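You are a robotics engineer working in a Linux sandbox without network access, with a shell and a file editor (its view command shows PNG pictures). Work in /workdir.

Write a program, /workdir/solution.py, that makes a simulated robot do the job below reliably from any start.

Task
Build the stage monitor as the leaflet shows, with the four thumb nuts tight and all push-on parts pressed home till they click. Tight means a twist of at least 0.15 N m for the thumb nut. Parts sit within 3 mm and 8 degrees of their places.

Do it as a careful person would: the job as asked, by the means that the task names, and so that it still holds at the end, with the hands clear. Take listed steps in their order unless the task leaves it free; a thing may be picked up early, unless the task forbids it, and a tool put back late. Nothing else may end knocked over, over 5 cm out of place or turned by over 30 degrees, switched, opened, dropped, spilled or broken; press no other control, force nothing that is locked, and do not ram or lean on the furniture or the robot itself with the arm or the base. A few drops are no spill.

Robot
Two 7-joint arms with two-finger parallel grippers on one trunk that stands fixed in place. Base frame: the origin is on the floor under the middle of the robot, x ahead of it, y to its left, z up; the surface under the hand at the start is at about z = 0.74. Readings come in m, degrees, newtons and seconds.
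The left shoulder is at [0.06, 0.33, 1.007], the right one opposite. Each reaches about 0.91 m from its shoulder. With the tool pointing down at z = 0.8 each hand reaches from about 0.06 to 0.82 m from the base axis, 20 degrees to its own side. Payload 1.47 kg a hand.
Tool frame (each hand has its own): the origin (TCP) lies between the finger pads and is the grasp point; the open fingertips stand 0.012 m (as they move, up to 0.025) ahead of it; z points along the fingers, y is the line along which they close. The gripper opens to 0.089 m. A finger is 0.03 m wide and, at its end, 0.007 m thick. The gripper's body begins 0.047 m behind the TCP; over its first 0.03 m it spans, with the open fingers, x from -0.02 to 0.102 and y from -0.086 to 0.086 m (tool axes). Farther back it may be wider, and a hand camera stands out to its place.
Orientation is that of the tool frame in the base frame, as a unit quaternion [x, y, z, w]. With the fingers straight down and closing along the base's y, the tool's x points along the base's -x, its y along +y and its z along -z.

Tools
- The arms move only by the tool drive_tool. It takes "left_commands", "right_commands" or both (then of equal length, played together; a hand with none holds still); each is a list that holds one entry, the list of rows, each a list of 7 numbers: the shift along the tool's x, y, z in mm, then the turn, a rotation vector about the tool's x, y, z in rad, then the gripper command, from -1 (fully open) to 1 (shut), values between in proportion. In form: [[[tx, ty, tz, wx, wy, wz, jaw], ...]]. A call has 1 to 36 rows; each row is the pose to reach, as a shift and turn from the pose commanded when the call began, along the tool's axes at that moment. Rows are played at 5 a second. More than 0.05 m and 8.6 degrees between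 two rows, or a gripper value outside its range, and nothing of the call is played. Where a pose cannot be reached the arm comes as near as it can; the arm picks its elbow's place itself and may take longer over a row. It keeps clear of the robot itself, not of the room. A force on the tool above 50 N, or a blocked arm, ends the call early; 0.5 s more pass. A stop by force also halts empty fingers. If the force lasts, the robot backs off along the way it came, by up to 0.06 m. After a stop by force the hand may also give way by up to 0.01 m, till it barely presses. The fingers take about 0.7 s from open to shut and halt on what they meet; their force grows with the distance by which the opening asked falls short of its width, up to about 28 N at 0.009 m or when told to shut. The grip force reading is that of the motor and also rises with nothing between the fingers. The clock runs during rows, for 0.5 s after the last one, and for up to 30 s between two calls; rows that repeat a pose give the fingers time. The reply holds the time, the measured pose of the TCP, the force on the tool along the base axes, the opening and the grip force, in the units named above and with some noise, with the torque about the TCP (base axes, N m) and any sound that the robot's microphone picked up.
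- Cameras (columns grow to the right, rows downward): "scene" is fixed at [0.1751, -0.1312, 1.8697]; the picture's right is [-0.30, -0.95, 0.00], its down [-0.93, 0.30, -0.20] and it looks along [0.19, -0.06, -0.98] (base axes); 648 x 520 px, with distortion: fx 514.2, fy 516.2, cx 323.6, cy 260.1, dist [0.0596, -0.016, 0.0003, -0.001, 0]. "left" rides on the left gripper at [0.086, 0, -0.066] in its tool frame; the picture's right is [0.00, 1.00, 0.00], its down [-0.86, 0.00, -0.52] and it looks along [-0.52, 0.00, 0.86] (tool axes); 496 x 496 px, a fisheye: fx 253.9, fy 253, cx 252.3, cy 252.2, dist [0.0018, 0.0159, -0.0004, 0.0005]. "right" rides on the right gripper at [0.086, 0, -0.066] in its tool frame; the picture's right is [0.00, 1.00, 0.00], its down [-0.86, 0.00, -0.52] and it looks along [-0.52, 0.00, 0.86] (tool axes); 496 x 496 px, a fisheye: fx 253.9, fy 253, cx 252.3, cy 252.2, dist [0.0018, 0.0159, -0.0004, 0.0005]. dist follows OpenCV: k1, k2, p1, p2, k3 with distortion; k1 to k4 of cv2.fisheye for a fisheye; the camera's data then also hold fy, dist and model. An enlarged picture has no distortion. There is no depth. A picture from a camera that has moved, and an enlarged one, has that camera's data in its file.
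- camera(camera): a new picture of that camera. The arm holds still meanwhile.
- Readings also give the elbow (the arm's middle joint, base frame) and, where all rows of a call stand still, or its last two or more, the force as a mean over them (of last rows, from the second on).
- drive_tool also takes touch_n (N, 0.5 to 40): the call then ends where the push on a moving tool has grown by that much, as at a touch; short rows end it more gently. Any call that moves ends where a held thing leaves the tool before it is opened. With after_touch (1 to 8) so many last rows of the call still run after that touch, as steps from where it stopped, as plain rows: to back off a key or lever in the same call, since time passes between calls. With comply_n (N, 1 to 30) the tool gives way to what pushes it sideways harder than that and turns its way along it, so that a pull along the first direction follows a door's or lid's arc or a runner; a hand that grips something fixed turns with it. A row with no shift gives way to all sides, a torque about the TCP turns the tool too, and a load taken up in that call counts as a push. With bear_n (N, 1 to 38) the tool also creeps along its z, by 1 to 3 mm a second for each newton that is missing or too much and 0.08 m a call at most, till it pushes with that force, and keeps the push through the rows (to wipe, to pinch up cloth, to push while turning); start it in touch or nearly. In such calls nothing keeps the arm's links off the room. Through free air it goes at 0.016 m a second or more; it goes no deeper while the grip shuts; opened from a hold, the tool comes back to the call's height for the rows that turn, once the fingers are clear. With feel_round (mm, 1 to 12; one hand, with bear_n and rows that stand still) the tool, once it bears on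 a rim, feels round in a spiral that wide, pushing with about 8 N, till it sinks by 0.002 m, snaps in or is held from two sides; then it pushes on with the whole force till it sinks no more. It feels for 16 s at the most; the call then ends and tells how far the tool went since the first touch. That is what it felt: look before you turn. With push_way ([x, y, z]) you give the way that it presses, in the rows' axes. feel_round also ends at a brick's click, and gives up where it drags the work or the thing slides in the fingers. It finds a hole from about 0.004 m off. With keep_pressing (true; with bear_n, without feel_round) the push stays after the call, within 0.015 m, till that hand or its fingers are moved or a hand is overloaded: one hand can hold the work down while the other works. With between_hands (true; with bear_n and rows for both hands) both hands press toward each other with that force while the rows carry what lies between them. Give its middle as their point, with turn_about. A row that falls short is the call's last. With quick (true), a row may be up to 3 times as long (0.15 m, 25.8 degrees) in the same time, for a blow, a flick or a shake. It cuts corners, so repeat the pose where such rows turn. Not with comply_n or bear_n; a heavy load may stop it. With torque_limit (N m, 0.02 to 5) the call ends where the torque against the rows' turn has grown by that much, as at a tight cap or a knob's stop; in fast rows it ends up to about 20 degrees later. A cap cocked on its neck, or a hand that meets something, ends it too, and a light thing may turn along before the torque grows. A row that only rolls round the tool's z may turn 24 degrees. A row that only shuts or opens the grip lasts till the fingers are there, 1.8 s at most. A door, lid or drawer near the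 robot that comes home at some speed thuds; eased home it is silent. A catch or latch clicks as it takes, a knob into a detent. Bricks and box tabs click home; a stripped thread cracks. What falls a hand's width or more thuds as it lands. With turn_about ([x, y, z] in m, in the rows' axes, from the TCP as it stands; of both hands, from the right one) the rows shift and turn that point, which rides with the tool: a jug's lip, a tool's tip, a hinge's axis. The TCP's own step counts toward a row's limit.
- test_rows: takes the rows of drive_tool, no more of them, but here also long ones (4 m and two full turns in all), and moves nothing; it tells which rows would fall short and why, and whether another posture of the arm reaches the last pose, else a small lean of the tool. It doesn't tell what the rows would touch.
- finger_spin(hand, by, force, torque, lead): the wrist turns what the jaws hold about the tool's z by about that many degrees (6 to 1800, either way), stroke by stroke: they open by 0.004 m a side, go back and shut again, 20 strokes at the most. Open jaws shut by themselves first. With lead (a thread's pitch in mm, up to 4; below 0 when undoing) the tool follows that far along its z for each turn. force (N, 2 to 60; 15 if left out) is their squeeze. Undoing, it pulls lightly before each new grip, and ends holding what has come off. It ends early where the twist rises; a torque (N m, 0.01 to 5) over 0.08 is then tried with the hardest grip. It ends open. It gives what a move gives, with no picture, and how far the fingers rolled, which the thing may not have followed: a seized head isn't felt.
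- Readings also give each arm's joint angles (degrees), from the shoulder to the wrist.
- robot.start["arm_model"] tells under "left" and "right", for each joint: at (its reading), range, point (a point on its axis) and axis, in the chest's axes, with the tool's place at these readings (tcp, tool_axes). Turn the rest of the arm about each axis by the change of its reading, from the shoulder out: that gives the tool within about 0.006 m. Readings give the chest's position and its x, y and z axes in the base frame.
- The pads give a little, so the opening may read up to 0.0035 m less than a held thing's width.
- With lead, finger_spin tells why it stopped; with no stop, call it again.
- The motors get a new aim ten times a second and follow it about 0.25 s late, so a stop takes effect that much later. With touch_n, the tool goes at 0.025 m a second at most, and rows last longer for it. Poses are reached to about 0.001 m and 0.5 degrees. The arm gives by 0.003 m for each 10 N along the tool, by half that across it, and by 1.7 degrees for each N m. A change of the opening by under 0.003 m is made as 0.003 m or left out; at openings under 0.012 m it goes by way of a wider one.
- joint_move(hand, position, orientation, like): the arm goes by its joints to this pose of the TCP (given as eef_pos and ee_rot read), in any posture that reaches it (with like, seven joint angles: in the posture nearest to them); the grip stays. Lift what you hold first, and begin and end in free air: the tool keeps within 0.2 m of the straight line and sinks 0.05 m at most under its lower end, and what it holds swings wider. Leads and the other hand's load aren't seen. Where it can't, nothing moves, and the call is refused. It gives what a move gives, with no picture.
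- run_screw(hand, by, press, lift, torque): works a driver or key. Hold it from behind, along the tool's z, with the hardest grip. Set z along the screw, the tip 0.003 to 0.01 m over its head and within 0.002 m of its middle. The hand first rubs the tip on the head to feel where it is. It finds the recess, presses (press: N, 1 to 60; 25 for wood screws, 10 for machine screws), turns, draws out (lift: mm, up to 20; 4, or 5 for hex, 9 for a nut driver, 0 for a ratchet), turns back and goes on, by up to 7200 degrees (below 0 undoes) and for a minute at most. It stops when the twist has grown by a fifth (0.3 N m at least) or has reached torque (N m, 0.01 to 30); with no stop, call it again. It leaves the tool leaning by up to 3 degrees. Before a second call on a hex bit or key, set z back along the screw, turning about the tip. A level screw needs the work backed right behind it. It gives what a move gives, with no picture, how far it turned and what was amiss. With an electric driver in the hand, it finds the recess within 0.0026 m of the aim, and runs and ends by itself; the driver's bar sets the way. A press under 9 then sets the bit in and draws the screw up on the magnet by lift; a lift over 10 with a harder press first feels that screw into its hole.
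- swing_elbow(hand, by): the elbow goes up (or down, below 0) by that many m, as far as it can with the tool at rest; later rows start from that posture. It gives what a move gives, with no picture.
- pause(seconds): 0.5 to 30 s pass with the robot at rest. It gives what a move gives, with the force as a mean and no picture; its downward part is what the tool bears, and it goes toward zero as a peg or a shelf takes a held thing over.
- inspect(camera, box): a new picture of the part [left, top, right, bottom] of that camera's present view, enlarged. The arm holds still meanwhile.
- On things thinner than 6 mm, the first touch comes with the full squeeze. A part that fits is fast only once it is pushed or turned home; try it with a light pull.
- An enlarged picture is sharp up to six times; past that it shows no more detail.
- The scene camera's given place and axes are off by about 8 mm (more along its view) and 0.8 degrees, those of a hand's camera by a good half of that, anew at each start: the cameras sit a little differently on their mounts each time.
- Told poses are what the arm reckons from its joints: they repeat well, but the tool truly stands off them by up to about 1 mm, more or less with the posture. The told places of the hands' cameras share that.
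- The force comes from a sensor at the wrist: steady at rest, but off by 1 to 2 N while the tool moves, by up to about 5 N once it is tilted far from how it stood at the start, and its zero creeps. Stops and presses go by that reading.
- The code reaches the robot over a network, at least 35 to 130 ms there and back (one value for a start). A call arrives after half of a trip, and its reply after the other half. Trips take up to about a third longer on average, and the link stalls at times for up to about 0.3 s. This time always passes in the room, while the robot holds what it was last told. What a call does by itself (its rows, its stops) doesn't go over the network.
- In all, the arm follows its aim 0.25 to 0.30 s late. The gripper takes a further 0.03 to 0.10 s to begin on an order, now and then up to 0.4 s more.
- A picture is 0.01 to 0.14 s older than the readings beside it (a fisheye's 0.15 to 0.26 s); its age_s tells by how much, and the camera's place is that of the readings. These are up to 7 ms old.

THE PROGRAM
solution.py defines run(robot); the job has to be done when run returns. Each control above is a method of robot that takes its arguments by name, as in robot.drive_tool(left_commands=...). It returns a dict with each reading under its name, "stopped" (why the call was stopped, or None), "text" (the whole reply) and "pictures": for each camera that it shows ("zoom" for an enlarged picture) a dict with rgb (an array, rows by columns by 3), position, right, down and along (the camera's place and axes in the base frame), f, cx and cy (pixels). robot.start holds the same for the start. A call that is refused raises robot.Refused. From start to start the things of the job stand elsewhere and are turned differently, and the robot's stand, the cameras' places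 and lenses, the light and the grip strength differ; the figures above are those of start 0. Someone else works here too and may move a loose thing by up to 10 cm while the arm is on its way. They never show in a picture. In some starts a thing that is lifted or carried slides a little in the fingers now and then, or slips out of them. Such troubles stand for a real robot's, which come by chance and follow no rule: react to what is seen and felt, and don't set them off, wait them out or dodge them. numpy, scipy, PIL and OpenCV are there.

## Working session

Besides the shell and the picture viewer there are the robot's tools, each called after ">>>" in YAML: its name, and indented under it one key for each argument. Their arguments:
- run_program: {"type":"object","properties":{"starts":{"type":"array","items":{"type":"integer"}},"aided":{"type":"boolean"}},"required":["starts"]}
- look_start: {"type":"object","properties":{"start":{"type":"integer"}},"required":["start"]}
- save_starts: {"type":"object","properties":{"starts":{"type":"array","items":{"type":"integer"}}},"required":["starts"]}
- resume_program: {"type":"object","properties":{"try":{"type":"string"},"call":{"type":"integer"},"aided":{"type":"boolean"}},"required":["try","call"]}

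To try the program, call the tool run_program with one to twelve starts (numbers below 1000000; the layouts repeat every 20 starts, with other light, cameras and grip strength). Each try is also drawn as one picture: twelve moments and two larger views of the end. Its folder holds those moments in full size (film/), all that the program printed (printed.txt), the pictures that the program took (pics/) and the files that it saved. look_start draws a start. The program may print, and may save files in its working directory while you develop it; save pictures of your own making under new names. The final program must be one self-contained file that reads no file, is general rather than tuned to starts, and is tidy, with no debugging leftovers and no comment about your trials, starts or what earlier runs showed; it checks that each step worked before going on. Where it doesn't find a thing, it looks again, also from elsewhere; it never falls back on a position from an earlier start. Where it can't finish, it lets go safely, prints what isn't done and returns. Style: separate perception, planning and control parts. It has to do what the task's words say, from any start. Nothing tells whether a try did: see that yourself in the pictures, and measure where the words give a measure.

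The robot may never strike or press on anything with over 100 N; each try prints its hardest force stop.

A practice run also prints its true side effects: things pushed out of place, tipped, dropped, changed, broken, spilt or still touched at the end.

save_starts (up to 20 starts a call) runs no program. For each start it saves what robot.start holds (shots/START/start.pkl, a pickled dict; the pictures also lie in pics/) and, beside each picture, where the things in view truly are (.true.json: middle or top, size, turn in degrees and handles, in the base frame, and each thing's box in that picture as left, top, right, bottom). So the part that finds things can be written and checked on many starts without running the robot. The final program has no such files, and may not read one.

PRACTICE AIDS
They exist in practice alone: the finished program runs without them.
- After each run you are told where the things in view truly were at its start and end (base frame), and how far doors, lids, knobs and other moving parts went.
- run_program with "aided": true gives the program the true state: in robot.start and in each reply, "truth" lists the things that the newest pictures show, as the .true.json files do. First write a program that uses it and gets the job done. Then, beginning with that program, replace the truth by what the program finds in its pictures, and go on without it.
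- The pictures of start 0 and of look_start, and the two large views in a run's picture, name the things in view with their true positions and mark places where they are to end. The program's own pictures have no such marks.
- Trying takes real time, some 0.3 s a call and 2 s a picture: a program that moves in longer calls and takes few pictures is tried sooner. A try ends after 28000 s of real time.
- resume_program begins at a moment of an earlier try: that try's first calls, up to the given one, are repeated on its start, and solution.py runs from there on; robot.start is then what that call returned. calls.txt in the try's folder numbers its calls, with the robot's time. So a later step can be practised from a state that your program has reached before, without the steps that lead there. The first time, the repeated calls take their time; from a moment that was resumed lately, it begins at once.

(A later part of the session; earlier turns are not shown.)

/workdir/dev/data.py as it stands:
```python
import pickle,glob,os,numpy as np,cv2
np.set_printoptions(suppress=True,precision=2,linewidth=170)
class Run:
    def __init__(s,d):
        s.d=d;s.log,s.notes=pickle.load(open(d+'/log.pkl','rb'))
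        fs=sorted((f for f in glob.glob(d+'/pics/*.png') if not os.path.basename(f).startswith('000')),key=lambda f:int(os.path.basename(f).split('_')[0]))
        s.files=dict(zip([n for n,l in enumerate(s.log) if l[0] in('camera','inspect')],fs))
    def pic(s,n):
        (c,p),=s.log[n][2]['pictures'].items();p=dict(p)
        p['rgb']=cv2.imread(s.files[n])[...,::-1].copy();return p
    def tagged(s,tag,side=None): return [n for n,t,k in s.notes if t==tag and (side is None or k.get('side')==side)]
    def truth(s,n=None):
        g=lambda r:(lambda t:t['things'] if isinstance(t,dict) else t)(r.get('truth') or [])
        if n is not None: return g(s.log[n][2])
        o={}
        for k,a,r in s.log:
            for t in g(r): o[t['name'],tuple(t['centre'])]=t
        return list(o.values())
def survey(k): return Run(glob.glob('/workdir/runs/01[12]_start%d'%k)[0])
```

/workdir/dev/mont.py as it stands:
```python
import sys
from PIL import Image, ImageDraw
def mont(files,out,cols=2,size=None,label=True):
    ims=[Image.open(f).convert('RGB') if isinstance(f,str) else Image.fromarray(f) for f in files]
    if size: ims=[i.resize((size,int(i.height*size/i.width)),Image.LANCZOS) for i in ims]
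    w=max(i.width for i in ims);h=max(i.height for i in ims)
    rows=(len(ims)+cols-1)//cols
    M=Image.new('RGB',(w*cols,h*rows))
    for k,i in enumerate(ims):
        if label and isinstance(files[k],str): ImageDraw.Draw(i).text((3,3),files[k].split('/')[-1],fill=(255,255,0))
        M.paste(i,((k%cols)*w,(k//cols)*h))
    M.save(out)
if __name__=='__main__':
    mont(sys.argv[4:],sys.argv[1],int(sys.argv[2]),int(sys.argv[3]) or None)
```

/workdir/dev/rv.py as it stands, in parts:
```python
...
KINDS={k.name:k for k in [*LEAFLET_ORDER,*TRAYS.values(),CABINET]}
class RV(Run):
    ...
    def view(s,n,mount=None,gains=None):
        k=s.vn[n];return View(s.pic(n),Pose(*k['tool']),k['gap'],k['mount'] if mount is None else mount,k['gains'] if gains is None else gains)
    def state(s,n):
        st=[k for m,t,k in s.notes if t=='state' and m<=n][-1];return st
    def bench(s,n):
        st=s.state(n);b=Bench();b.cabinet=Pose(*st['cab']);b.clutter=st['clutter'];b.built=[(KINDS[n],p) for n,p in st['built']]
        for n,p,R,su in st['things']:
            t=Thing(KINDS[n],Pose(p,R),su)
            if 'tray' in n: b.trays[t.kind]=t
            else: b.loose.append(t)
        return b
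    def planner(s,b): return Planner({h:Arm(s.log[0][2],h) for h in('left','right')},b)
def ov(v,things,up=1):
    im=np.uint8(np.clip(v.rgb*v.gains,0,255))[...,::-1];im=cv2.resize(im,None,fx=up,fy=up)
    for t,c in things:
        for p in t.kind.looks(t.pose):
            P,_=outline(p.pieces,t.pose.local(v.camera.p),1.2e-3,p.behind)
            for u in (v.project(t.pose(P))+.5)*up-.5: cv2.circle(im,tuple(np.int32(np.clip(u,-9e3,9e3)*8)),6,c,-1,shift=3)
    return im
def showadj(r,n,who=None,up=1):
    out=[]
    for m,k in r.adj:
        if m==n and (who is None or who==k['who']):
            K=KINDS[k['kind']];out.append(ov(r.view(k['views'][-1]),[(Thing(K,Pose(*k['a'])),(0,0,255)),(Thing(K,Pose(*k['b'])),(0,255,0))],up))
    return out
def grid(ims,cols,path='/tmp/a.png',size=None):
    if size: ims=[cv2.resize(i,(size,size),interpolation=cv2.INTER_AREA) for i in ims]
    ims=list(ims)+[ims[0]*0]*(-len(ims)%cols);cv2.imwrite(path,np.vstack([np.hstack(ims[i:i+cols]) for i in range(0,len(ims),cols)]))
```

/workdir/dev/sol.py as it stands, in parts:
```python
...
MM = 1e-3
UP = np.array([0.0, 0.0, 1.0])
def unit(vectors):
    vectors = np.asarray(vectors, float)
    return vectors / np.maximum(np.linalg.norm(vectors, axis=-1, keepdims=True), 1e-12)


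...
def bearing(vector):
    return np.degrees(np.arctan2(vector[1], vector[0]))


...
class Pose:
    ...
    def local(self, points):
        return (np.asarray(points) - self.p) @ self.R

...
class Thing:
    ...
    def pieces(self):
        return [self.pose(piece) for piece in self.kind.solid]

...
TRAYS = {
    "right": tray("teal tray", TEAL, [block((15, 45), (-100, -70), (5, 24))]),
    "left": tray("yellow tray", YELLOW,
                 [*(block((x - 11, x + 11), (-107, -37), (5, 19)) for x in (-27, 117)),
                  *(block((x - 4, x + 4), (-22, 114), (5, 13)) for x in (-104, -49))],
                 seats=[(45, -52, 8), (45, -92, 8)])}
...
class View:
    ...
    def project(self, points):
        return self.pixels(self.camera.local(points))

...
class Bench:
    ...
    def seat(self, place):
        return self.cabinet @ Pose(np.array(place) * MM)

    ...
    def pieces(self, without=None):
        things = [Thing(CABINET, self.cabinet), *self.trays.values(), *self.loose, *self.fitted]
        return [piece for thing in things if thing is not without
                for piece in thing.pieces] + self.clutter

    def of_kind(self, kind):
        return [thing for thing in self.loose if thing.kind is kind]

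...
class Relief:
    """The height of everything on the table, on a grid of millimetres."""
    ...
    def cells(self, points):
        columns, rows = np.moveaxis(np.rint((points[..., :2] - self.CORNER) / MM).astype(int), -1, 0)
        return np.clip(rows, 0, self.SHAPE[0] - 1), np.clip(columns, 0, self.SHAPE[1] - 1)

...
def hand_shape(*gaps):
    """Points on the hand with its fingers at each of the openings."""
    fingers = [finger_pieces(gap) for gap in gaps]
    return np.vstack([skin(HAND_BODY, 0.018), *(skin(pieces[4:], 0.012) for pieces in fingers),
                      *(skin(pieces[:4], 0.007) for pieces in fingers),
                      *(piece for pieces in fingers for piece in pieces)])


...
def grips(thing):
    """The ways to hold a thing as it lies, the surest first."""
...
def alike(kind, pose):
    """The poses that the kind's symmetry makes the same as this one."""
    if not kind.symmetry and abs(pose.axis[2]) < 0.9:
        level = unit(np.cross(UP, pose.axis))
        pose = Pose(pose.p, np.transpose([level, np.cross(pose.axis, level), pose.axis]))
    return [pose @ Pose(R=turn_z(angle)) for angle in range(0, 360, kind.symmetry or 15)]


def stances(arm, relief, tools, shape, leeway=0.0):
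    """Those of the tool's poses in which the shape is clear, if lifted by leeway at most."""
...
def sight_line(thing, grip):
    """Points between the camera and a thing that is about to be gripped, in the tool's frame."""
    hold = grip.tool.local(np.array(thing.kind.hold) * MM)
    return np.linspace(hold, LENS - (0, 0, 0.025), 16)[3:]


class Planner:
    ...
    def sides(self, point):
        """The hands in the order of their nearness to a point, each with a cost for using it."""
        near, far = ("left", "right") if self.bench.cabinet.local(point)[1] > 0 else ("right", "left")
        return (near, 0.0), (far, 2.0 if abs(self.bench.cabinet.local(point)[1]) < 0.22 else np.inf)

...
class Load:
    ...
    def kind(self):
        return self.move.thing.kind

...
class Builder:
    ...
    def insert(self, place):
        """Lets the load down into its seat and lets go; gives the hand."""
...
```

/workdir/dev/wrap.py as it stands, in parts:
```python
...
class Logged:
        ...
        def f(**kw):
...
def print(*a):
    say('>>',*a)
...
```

View /tmp/a.png

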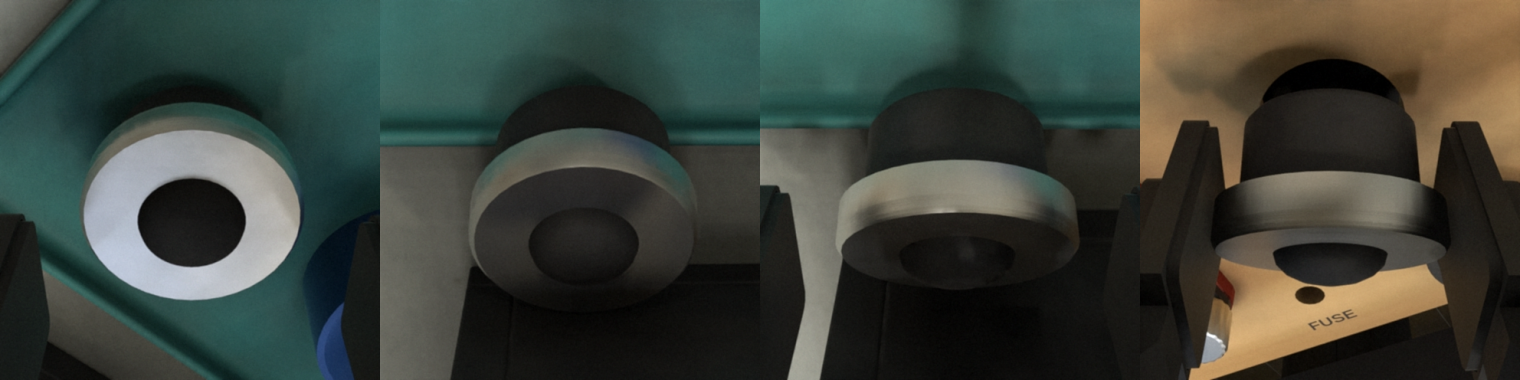

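```bash
cd /workdir/dev; cat > /tmp/t.py <<'E'
import sys;sys.path.insert(0,'/workdir/dev')
from rv import *
from t_plan import desc
import time
ims=[]
for k,name in (('016_start0','fuse'),('016_start2','fuse'),('016_start10','fuse'),('016_start8','guard bar')):
    r=RV(k);sts=[(m,s) for m,t,s in r.notes if t=='state'];n=sts[-1][0]
    b=r.bench(n);P=r.planner(b);K=KINDS[name]
    ts=b.of_kind(K);print(k,n,b.cabinet.p,b.cabinet.heading,[(t.middle,t.tilt,bearing(t.pose.axis),t.pose.heading,t.support) for t in ts])
    t=ts[0];rel=Relief(b.pieces(without=t));seat=b.seat(K.seats[-1])
    np_=nu=nb=0
    for g in grips(t):
        shape=hand_shape(K.width,g.gap)
        for side,c in P.sides(t.middle):
            if c>5: continue
            picks=stances(P.arms[side],rel,[p@g.tool for p in alike(K,t.pose)],np.vstack([shape,sight_line(t,g)]))
            puts=stances(P.arms[side],rel,[p@g.tool for p in alike(K,seat)],shape,K.engaged-2e-3)
            np_+=bool(picks);nu+=bool(puts);nb+=bool(picks and puts)
    print(len(grips(t)),'picks',np_,'puts',nu,'both',nb)
    h=np.clip((rel.heights-.74)/.06,0,1);c=rel.cells(t.middle);im=cv2.cvtColor(np.uint8(h*255),cv2.COLOR_GRAY2BGR)
    for p in t.pieces: cv2.polylines(im,[cv2.convexHull(np.int32((p[:,:2]-rel.CORNER)/MM))],True,(0,0,255))
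    ims.append(cv2.resize(im[c[0]-120:c[0]+120,c[1]-120:c[1]+120].transpose(1,0,2)[::-1,::-1],(380,380)))
grid(ims,4)
E
python3 /tmp/t.py
```

```text
016_start0 458 [ 0.43 -0.21  0.84] 0.015806263403380906 [(array([ 0.48, -0.61,  0.75]), np.float64(90.01914852863905), np.float64(61.491432049796714), np.float64(151.49139154527077), np.float64(0.9192422731804588))]
392 picks 0 puts 91 both 0
016_start2 491 [ 0.44 -0.2   0.84] -0.23239812217832348 [(array([ 0.65, -0.49,  0.75]), np.float64(89.91495818927233), np.float64(-63.4510629852335), np.float64(26.54904254102208), np.float64(1.0000000000000002))]
392 picks 0 puts 93 both 0
016_start10 435 [ 0.49 -0.21  0.84] 0.6577547043851751 [(array([ 0.63, -0.54,  0.75]), np.float64(88.68172828358372), np.float64(179.82607445970456), np.float64(-90.17147132275798), np.float64(0.47502754315093654))]
392 picks 0 puts 90 both 0
016_start8 444 [ 0.44 -0.16  0.84] 0.17251518205493044 [(array([ 0.69, -0.05,  0.75]), np.float64(109.94330390385461), np.float64(175.016386466244), np.float64(83.99937458697123), np.float64(0.5120631341600903))]
784 picks 0 puts 336 both 0
```

View /tmp/a.png

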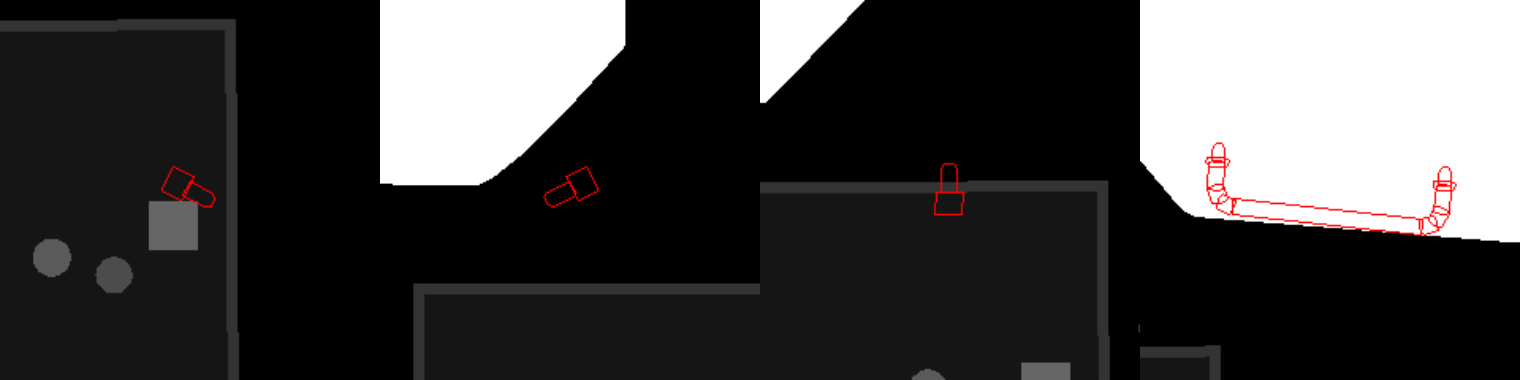

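```bash
cd /workdir/dev; cat > /tmp/t.py <<'E'
import sys;sys.path.insert(0,'/workdir/dev')
from rv import *
r=RV('016_start2')
st=r.state(200);m,g=st['hands']['right'][:2]
ws=[n for n in r.vn if r.log[n][0]=='camera' and n<56 and r.log[n][1]['camera']=='right'];print(ws)
ims=[]
for n in ws[1:]:
    v=r.view(n,m,g);print(n,v.camera.p,v.tool.heading)
    im=np.uint8(np.clip(v.rgb*v.gains,0,255))[...,::-1].copy()
    h=st['clutter'][0].copy();h[:,2]=.74
    for a,b in zip(h,np.roll(h,-1,0)):
        for u in v.project(np.linspace(a,b,30)): cv2.circle(im,tuple(np.int32(u)),1,(0,0,255),-1)
    ims.append(im)
grid(ims[:6],3)
E
python3 /tmp/t.py
```

```text
[4, 8, 13, 18, 23, 28, 33]
8 [ 0.37 -0.2   1.11] 179.8852938879562
13 [ 0.43 -0.34  1.04] -90.0
18 [ 0.5  -0.16  1.11] 0.11470611204379476
23 [ 0.44 -0.07  1.04] 90.0
28 [ 0.39 -0.3   1.06] -134.822073062705
33 [ 0.38 -0.53  1.11] -179.88540859376224
```

View /tmp/a.png

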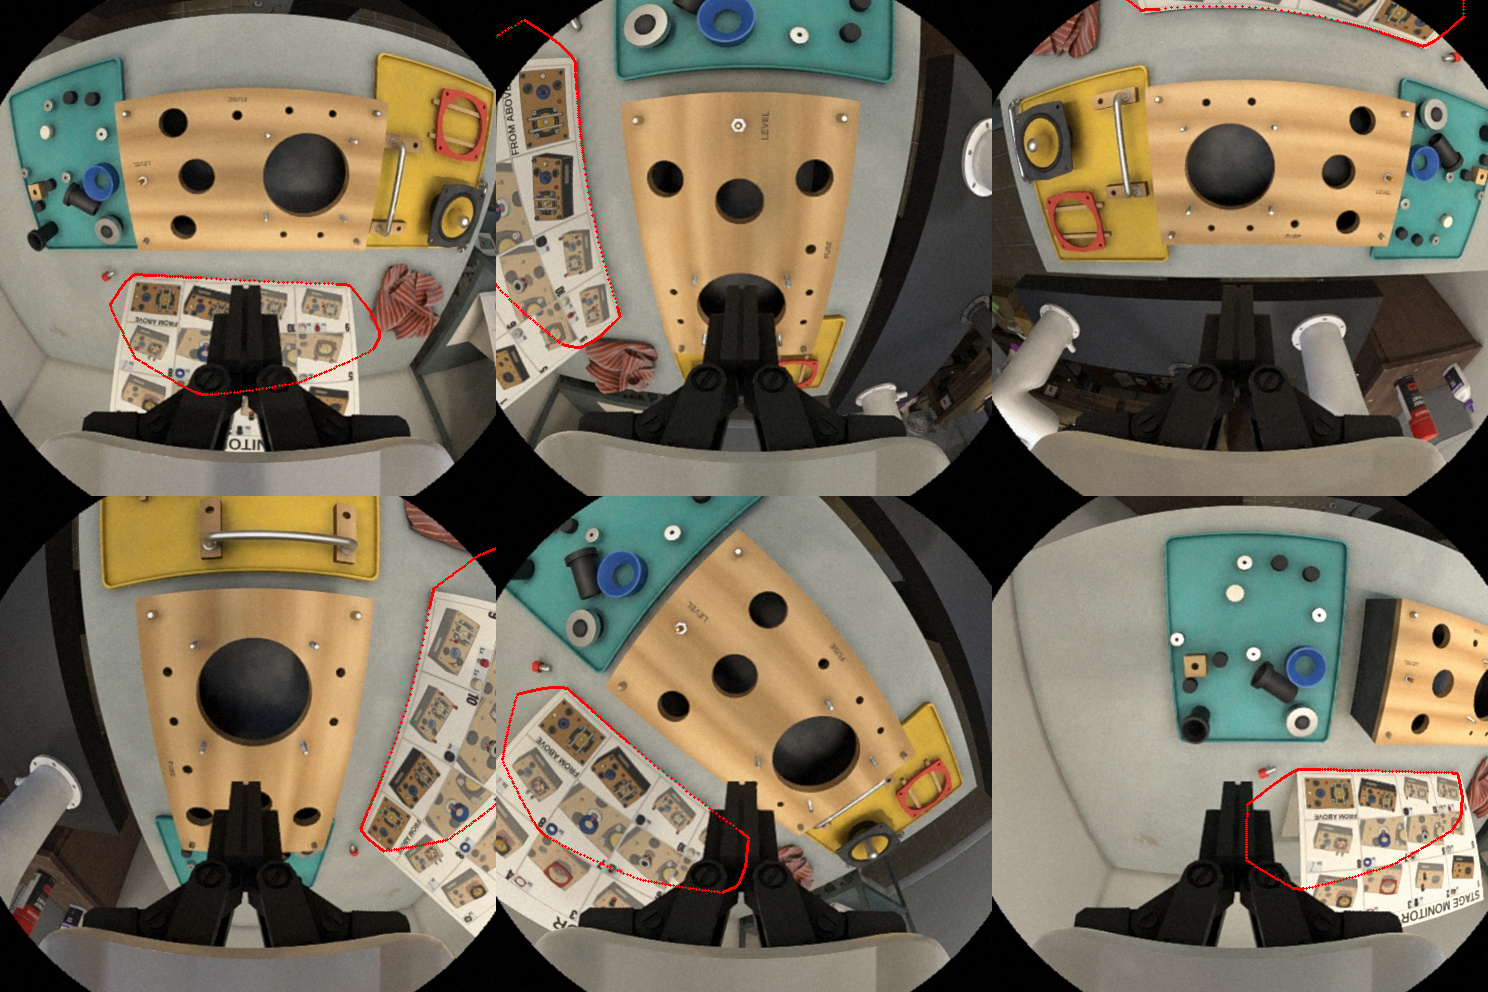

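```bash
cd /workdir/dev; cat > /tmp/t.py <<'E'
import sys;sys.path.insert(0,'/workdir/dev')
from rv import *
from scipy.optimize import least_squares
r=RV('016_start2')
st=r.state(200);m,g=st['hands']['right'][:2]
v=r.view(33,m,g);v8=r.view(8,m,g)
def on(v,px,f,x0): s=least_squares(lambda x:v.project(f(x))-px,x0);return f(s.x)
a=on(v,(306,275),lambda x:np.r_[x,.74],(.6,-.4));b=on(v,(466,277),lambda x:np.r_[x,.74],(.6,-.1))
print(a,b,np.linalg.norm(a-b),bearing(b-a))
print(on(v8,(133,275),lambda x:np.r_[x,.74],(.6,-.4)),on(v8,(347,286),lambda x:np.r_[x,.74],(.6,-.1)))
back=np.cross(unit(b-a),UP)
print(back,on(v,(313,439),lambda x:a+back*x[0]+UP*x[1],(.1,.3))-a)
print(on(v,(283,338),lambda x:np.r_[x,.74],(.8,-.4))-a)
print(st['clutter'][0].round(3))
E
python3 /tmp/t.py; cat t_board.py
```

```text
[ 0.65 -0.43  0.74] [ 0.67 -0.01  0.74] 0.4195516012736649 87.3542532180196
[ 0.65 -0.44  0.74] [ 0.67 -0.02  0.74]
[ 1.   -0.05  0.  ] [ 0.13 -0.01  0.25]
[ 0.18 -0.03  0.  ]
[[ 1.12 -0.34  1.14]
 [ 1.03 -0.07  1.14]
 [ 0.9   0.12  1.14]
 [ 0.84  0.12  1.14]
 [ 0.82  0.11  1.14]
 [ 0.75  0.06  1.14]
 [ 0.67 -0.01  1.14]
 [ 0.67 -0.04  1.14]
 [ 0.65 -0.3   1.14]
 [ 0.65 -0.39  1.14]
 [ 0.65 -0.43  1.14]
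 [ 0.65 -0.44  1.14]
 [ 0.67 -0.46  1.14]
 [ 0.69 -0.48  1.14]
 [ 0.74 -0.53  1.14]
 [ 0.94 -0.53  1.14]
 [ 1.1  -0.38  1.14]
 [ 1.12 -0.36  1.14]]
from fake import *
from rv import grid,RV
ims=[]
def one(V,cab):
    P=find_leaflet(V,cab);c=cab.at_height(TABLE).p+(.25,0,0)
    rgb,sh=plan_view(V[0],c,.4,.004);im=np.uint8(np.clip(rgb,0,255))[...,::-1].copy()
    for p in P: cv2.polylines(im,[np.int32((p[:,:2]-c[:2])/.004+100)],True,(0,255,0))
    ims.append(im)
for k in range(20):
    r=survey(k);m,p,R,g=cal[k]['right'];cab=Pose(p,R)
    one([View(r.pic(n),.0889,m*0,g) for n in r.tagged('calib','right')[:5]],cab)
for d in('015_start3','015_start5'):
    r=RV(d);one([r.view(n,gains=r.state(100)['hands']['right'][1]) for n in(8,13,18,23,28)],r.bench(100).cabinet)
grid(ims,6)
```

```bash
cd /workdir; for k in 0 2 6 9; do grep -m1 calib runs/016_start$k/log.txt | cut -c1-90; grep -E 'blocked|passed its' runs/016_start$k/log.txt | grep -v '>>' | grep ' l ' | cut -c1-170; done; for k in 016_start0 016_start1 016_start2 016_start4 016_start5 016_start6 016_start7 016_start8 016_start9 016_start10; do echo == $k; grep '# search' runs/$k/log.txt | cut -c10-170 | head -7; done
```

```text
# calib [1.3 -0.5 -2.2] [-0.09 -0.43 -0.60] [440.4 -205.4 840.0] -0.00 [1.00 0.94 0.98 0.9
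520 1337 l drive p [717.3, 204.1, 913.7] h-150 t0 F [0, 0, 0] gap 27.3  stopped in row 4 (left hand): the arm was blocked; the commanded pose is now the measured one ['th
# calib [2.5 1.4 6.6] [0.11 0.07 -0.13] [440.1 -205.4 840.0] -0.05 [1.00 0.95 1.00 0.94 1.
529 1344 l joint p [798.5, 208.5, 962.5] h3 t25 F [0, 0, 0] gap 26.9  stopped (left hand): the arm was blocked (forearm on something outside); the commanded pose is now t
# calib [-0.5 -2.4 -7.7] [-0.03 -0.28 0.18] [539.3 -255.2 840.0] -0.00 [1.00 0.94 0.96 0.9
549 1406 l joint p [844.2, 168.1, 961.1] h-38 t50 F [-1, 0, 0] gap 26.9  stopped (left hand): the arm was blocked; the commanded pose is now the measured one ['the left f
551 1438 l joint p [855.5, 172.0, 963.1] h-26 t48 F [-1, 0, -1] gap 26.9  stopped (left hand): the arm was blocked; the commanded pose is now the measured one ['the left 
553 1470 l joint p [855.8, 171.0, 963.3] h-24 t47 F [-1, 0, -1] gap 26.9  stopped (left hand): the arm was blocked (forearm on something outside); the commanded pose is n
555 1502 l joint p [856.7, 168.9, 964.0] h-23 t47 F [-1, 0, -1] gap 26.9  stopped (left hand): the arm was blocked (forearm on something outside); the commanded pose is n
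557 1535 l joint p [847.5, 160.8, 964.1] h-20 t46 F [0, 1, -1] gap 26.9  stopped (left hand): the arm was blocked (forearm on something outside); the commanded pose is no
# calib [-1.1 -1.6 2.6] [-0.29 -0.06 -0.03] [539.9 -205.2 840.0] 0.10 [1.00 0.94 1.00 0.93
383 746 l drive p [749.2, 273.5, 931.9] h120 t4 F [0, 0, 1] gap 31.2  stopped in row 3 (left hand): the force on the tool passed its limit at 50 N (the readings are from 
384 746 l drive p [750.0, 274.1, 932.5] h119 t2 F [0, 0, 0] gap 31.2  stopped in row 1 (left hand): the force on the tool passed its limit at 50 N (the readings are from 
385 749 l drive p [650.7, 241.1, 942.3] h74 t26 F [99, 215, -55] gap 31.2  stopped in row 5 (left hand): the force on the tool passed its limit at 297 N (the readings are
== 016_start0
[0.44 -0.54 0.74] missing ['woofer', 'gasket', 'guard bar'] weak []
[0.44 0.12 0.74] missing [] weak []
[0.55 -0.61 0.74] missing [] weak []
[0.43 -0.12 0.74] missing [] weak ['fuse 0.48 [641 95 748]']
[0.64 0.09 0.74] missing [] weak ['fuse 0.59 [682 147 757]']
[0.68 0.15 0.74] missing [] weak ['fuse 0.49 [788 114 748]']
[0.79 0.11 0.74] missing [] weak ['fuse 0.47 [720 207 757]']
== 016_start1
[0.54 -0.54 0.74] missing ['woofer', 'gasket', 'guard bar'] weak []
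[0.54 0.12 0.74] missing [] weak []
[0.58 -0.35 0.74] missing [] weak ['tweeter 0.46 [607 -378 755]']
[0.61 -0.38 0.74] missing [] weak ['tweeter 0.52 [607 -377 755]']
[0.61 -0.38 0.74] missing [] weak ['tweeter 0.51 [607 -378 755]']
[0.61 -0.38 0.74] missing [] weak ['tweeter 0.53 [607 -377 755]']
[0.61 -0.38 0.74] missing [] weak ['tweeter 0.52 [607 -378 755]']
== 016_start2
[0.44 -0.54 0.74] missing ['woofer', 'gasket', 'guard bar', 'fuse'] weak []
[0.44 0.12 0.74] missing ['fuse'] weak ['guard bar 0.57 [507 238 751]']
[0.42 -0.52 0.74] missing ['fuse'] weak ['guard bar 0.57 [507 238 751]']
[0.32 -0.67 0.74] missing ['fuse'] weak ['guard bar 0.57 [507 238 751]']
[0.52 -0.67 0.74] missing [] weak ['guard bar 0.57 [507 238 751]']
[0.43 -0.12 0.74] missing ['bumper'] weak ['fuse 0.56 [638 85 748]']
[0.64 0.08 0.74] missing ['bumper'] weak ['fuse 0.51 [807 226 748]']
== 016_start4
[0.44 -0.58 0.74] missing ['woofer', 'gasket', 'guard bar'] weak []
[0.44 0.07 0.74] missing [] weak []
== 016_start5
[0.49 -0.58 0.74] missing ['woofer', 'gasket', 'guard bar'] weak []
[0.49 0.08 0.74] missing [] weak []
[0.49 -0.22 0.74] missing [] weak ['guard bar 0.51 [748 -135 751]']
[0.54 -0.06 0.74] missing [] weak ['guard bar 0.51 [748 -135 751]', 'guard bar 0.51 [774 -274 746]']
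[0.54 -0.06 0.74] missing ['guard bar'] weak ['guard bar 0.54 [758 -188 746]']
[0.49 0.04 0.74] missing ['guard bar'] weak ['guard bar 0.54 [758 -188 746]']
[0.39 0.19 0.74] missing ['guard bar'] weak ['guard bar 0.54 [758 -188 746]']
== 016_start6
[0.54 -0.59 0.74] missing ['woofer', 'gasket', 'guard bar'] weak []
[0.54 0.08 0.74] missing [] weak ['guard bar 0.60 [528 8 756]']
[0.62 -0.63 0.74] missing ['bumper'] weak ['guard bar 0.60 [528 8 756]']
[0.64 -0.50 0.74] missing ['fuse', 'bumper'] weak ['guard bar 0.60 [528 8 756]']
[0.53 0.01 0.74] missing ['fuse', 'bumper'] weak ['guard bar 0.60 [528 6 751]']
[0.54 -0.17 0.74] missing ['bumper'] weak ['fuse 0.50 [746 9 748]']
[0.75 0.01 0.74] missing ['bumper'] weak ['fuse 0.47 [736 29 748]']
== 016_start7
[0.54 -0.64 0.74] missing ['woofer', 'gasket', 'guard bar'] weak []
[0.54 0.02 0.74] missing [] weak []
[0.66 -0.70 0.74] missing [] weak []
[0.64 -0.64 0.74] missing [] weak []
[0.54 -0.21 0.74] missing [] weak ['guard bar 0.55 [811 -371 746]']
[0.54 -0.21 0.74] missing [] weak ['guard bar 0.54 [808 -394 746]']
[0.54 -0.21 0.74] missing [] weak ['guard bar 0.54 [808 -391 751]']
== 016_start8
[0.44 -0.48 0.74] missing ['woofer', 'gasket', 'guard bar'] weak []
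[0.44 0.18 0.74] missing ['guard bar'] weak ['guard bar 0.51 [692 -51 751]']
[0.43 0.14 0.74] missing [] weak ['guard bar 0.51 [692 -51 751]', 'guard bar 0.53 [487 69 751]']
[0.49 0.07 0.74] missing ['guard bar'] weak ['guard bar 0.51 [693 -50 751]']
[0.43 0.14 0.74] missing [] weak ['guard bar 0.51 [693 -50 751]']
[0.44 -0.12 0.74] missing ['guard bar'] weak []
[0.43 0.14 0.74] missing [] weak ['guard bar 0.49 [486 70 756]']
== 016_start9
[0.54 -0.54 0.74] missing ['woofer', 'gasket', 'guard bar'] weak []
[0.54 0.13 0.74] missing [] weak []
[0.59 -0.10 0.74] missing [] weak []
[0.59 -0.10 0.74] missing [] weak ['thumb nut 0.59 [830 -97 746]']
[0.58 -0.10 0.74] missing [] weak ['thumb nut 0.59 [831 -97 746]', 'thumb nut 0.49 [732 95 746]']
[0.73 0.10 0.74] missing [] weak ['thumb nut 0.56 [814 306 746]', 'thumb nut 0.53 [767 297 746]']
== 016_start10
[0.49 -0.53 0.74] missing ['woofer', 'gasket', 'guard bar', 'fuse'] weak []
[0.49 0.13 0.74] missing ['fuse'] weak []
[0.48 -0.52 0.74] missing [] weak ['fuse 0.48 [631 -540 748]']
[0.49 -0.13 0.74] missing [] weak ['fuse 0.50 [688 88 748]']
[0.69 0.09 0.74] missing [] weak ['fuse 0.55 [742 160 748]']
[0.74 0.16 0.74] missing [] weak ['fuse 0.51 [687 86 748]']
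[0.69 0.09 0.74] missing [] weak ['fuse 0.52 [874 234 748]']
```

```bash
cd /workdir/dev; grep -n 'guard bar' ../runs/016_start8/log.txt | cut -c1-150 | head -24; cat > /tmp/t.py <<'E'
import sys;sys.path.insert(0,'/workdir/dev')
from rv import *
for d in ('016_start8','016_start6','016_start0'):
  r=RV(d);last={}
  print(d)
  for n,l in enumerate(r.log):
    for t in r.truth(n):
        key=(t['name'],tuple(np.round(t['centre'],2)),t.get('tilt'))
        if key not in last and t['centre'][2]<.81 and n>100:
            if not any(k[0]==key[0] and np.linalg.norm(np.subtract(k[1],key[1]))<.015 for k in last): print(' ',n,t['name'],t['centre'],t.get('tilt'),t['yaw'],t.get('foot_top_z'))
        last[key]=1
E
python3 /tmp/t.py
```

```text
19:# search [0.44 -0.48 0.74] missing ['woofer', 'gasket', 'guard bar'] weak []
35:# search [0.44 0.18 0.74] missing ['guard bar'] weak ['guard bar 0.51 [692 -51 751]']
38:# search [0.43 0.14 0.74] missing [] weak ['guard bar 0.51 [692 -51 751]', 'guard bar 0.53 [487 69 751]']
362:# ==== guard bar (0, 39, -11) call 386
368:# sight guard bar [392] s0.18 [0.3 0.4 0.1] [1.1 -2.8 1.9] at [487.8 69.4 751.6] t93
369:# >> guard bar: it is no longer where it was
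372:# search [0.49 0.07 0.74] missing ['guard bar'] weak ['guard bar 0.51 [693 -50 751]']
375:# search [0.43 0.14 0.74] missing [] weak ['guard bar 0.51 [693 -50 751]']
380:# sight guard bar [418] s0.83 [-0.9 0.0 -0.7] [-0.1 -0.3 0.1] at [477.4 52.1 770.3] t0
383:# sight guard bar [418, 422] s0.90 [-0.0 -0.2 0.1] [-0.0 0.1 -0.0] at [477.4 51.8 770.5] t0
390:# sight_load guard bar [428] s0.89 [0.8 0.0 -0.0] [0.1 0.5 -0.1] at [435.6 -119.5 868.2] t1
394:#    IN guard bar 0 0.8
408:# press guard bar clicks 1 high 0.7
411:# inspect guard bar [444] s0.84 [-0.7 0.0 0.6] [0.1 -0.2 -0.1] at [435.4 -118.8 852.2] t0
412:# ==== guard bar (0, 85, -11) call 444
413:# >> guard bar: no hand can get a grip on it
416:# search [0.44 -0.12 0.74] missing ['guard bar'] weak []
419:# search [0.43 0.14 0.74] missing [] weak ['guard bar 0.49 [486 70 756]']
424:# sight guard bar [481] s0.20 [-1.1 -0.2 -0.0] [0.4 0.2 0.4] at [484.8 69.5 756.1] t108
425:# >> guard bar: it is no longer where it was
428:# search [0.49 0.07 0.74] missing [] weak ['guard bar 0.48 [739 -83 751]']
429:# >> guard bar: no hand can get a grip on it
432:# search [0.49 0.07 0.74] missing [] weak ['guard bar 0.48 [739 -83 751]']
433:# >> guard bar: no hand can get a grip on it
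016_start8
  235 level knob [0.368, -0.455, 0.753] 0 -164.0 [0.745, 0.762]
016_start6
  101 port tube [0.62, -0.665, 0.763] 84 -98.0 [0.736, 0.79]
  326 dome tweeter [0.613, -0.545, 0.763] 0 -90.0 [0.745, 0.78]
016_start0
```

```bash
cd /workdir/dev; cat > /tmp/t.py <<'E'
import sys;sys.path.insert(0,'/workdir/dev')
from rv import *
r=RV('016_start8')
for t in r.truth():
    if 'bar' in t['name'] and t['centre'][2]<.8: print(t)
ims=[]
for n,k in r.adj:
    if k['who']=='search_racks' and n<130:
        print(n,k['support'],k['a'][0],k['b'][0]);ims+=showadj(r,n,'search_racks')
ims=ims[:4]+showadj(r,392)+showadj(r,418)
grid(ims,3,size=450)
b=r.bench(200);print([(t.kind.name,t.pose.p,t.pose.heading,t.support) for t in b.trays.values()])
E
python3 /tmp/t.py
```

```text
{'name': 'guard bar', 'centre': [0.477, 0.093, 0.771], 'size': [0.014, 0.158, 0.046], 'yaw': -89.0, 'tilt': 0, 'foot_top_z': [0.748, 0.794]}
{'name': 'guard bar', 'centre': [0.478, 0.051, 0.771], 'size': [0.014, 0.158, 0.046], 'yaw': -89.0, 'tilt': 0, 'foot_top_z': [0.748, 0.794]}
{'name': 'guard bar', 'centre': [0.478, 0.052, 0.771], 'size': [0.014, 0.158, 0.046], 'yaw': -89.0, 'tilt': 1, 'foot_top_z': [0.748, 0.794]}
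87 0.33510061665834706 [0.48 0.09 0.75] [0.48 0.09 0.75]
88 0.5970378919022887 [0.48 0.05 0.75] [0.48 0.05 0.75]
101 0.37447953452392974 [0.48 0.09 0.75] [0.48 0.09 0.75]
102 0.4832990841816431 [0.48 0.05 0.75] [0.48 0.05 0.75]
[('teal tray', array([ 0.43, -0.47,  0.74]), np.float64(0.1290775245688365), np.float64(0.4342023587833643)), ('yellow tray', array([0.43, 0.14, 0.74]), np.float64(1.115852465334294), np.float64(0.31999999999999995))]
```

View /tmp/a.png

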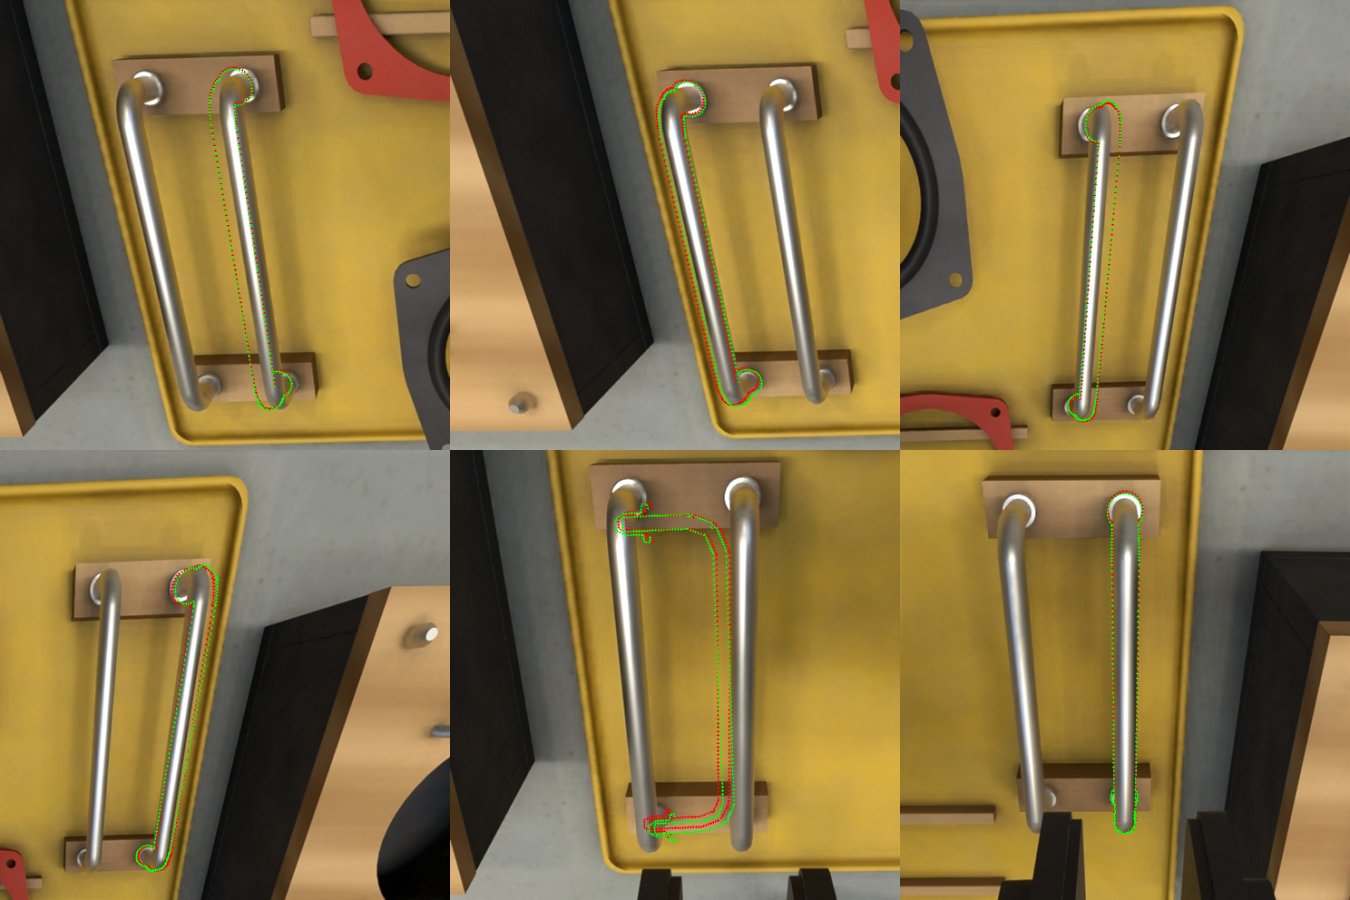

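```bash
cd /workdir/dev; cat > /tmp/t.py <<'E'
import sys;sys.path.insert(0,'/workdir/dev')
from rv import *
ims=[]
for d in ['016_start%d'%k for k in (0,1,2,4,5,6,7,8,9,10)]:
    r=RV(d);b=r.bench(200);o=[]
    for t in b.trays.values():
        n=[n for n,k in r.adj if k['kind']==t.kind.name][0]
        o.append('%.2f'%t.support)
        if d[-2:] in('t8','t1'): ims.append(ov(r.view(n),[(t,(0,0,255))],1))
    y=b.trays[TRAYS['left']]
    o+=[(y.pose.local(np.array(t['centre']))*1e3).round(1).tolist() for t in r.truth(120) if 'bar' in t['name'] and t['tilt']<5] or {tuple((y.pose.local(np.array(t['centre']))*1e3).round(0)) for t in r.truth() if 'bar' in t['name'] and t['tilt']<5 and t['centre'][2]<.773}
    print(d,o)
print(ims[0].shape)
grid(ims,2,size=600)
E
python3 /tmp/t.py | sed 's/np.float64//g'
```

```text
016_start0 ['0.47', '0.42', [43.8, -92.9, 31.1]]
016_start1 ['0.49', '0.30', [44.4, -50.8, 31.0], [44.5, -92.8, 31.0]]
016_start2 ['0.42', '0.45', [45.6, -90.6, 31.0]]
016_start4 ['0.59', '0.38', [43.7, -50.1, 31.1], [43.8, -92.1, 31.1]]
016_start5 ['0.34', '0.33', [45.0, -51.4, 31.0], [45.3, -93.4, 31.0]]
016_start6 ['0.59', '0.38', [46.3, -91.2, 30.9]]
016_start7 ['0.65', '0.46', [44.7, -50.7, 31.0], [44.7, -92.9, 31.0]]
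016_start8 ['0.43', '0.32', [44.8, -49.1, 31.0], [44.9, -91.1, 31.0]]
016_start9 ['0.41', '0.36', [45.3, -49.4, 31.0], [45.2, -91.5, 31.0]]
016_start10 ['0.42', '0.35', [44.3, -50.8, 31.0], [44.8, -92.8, 31.0]]
(496, 496, 3)
```

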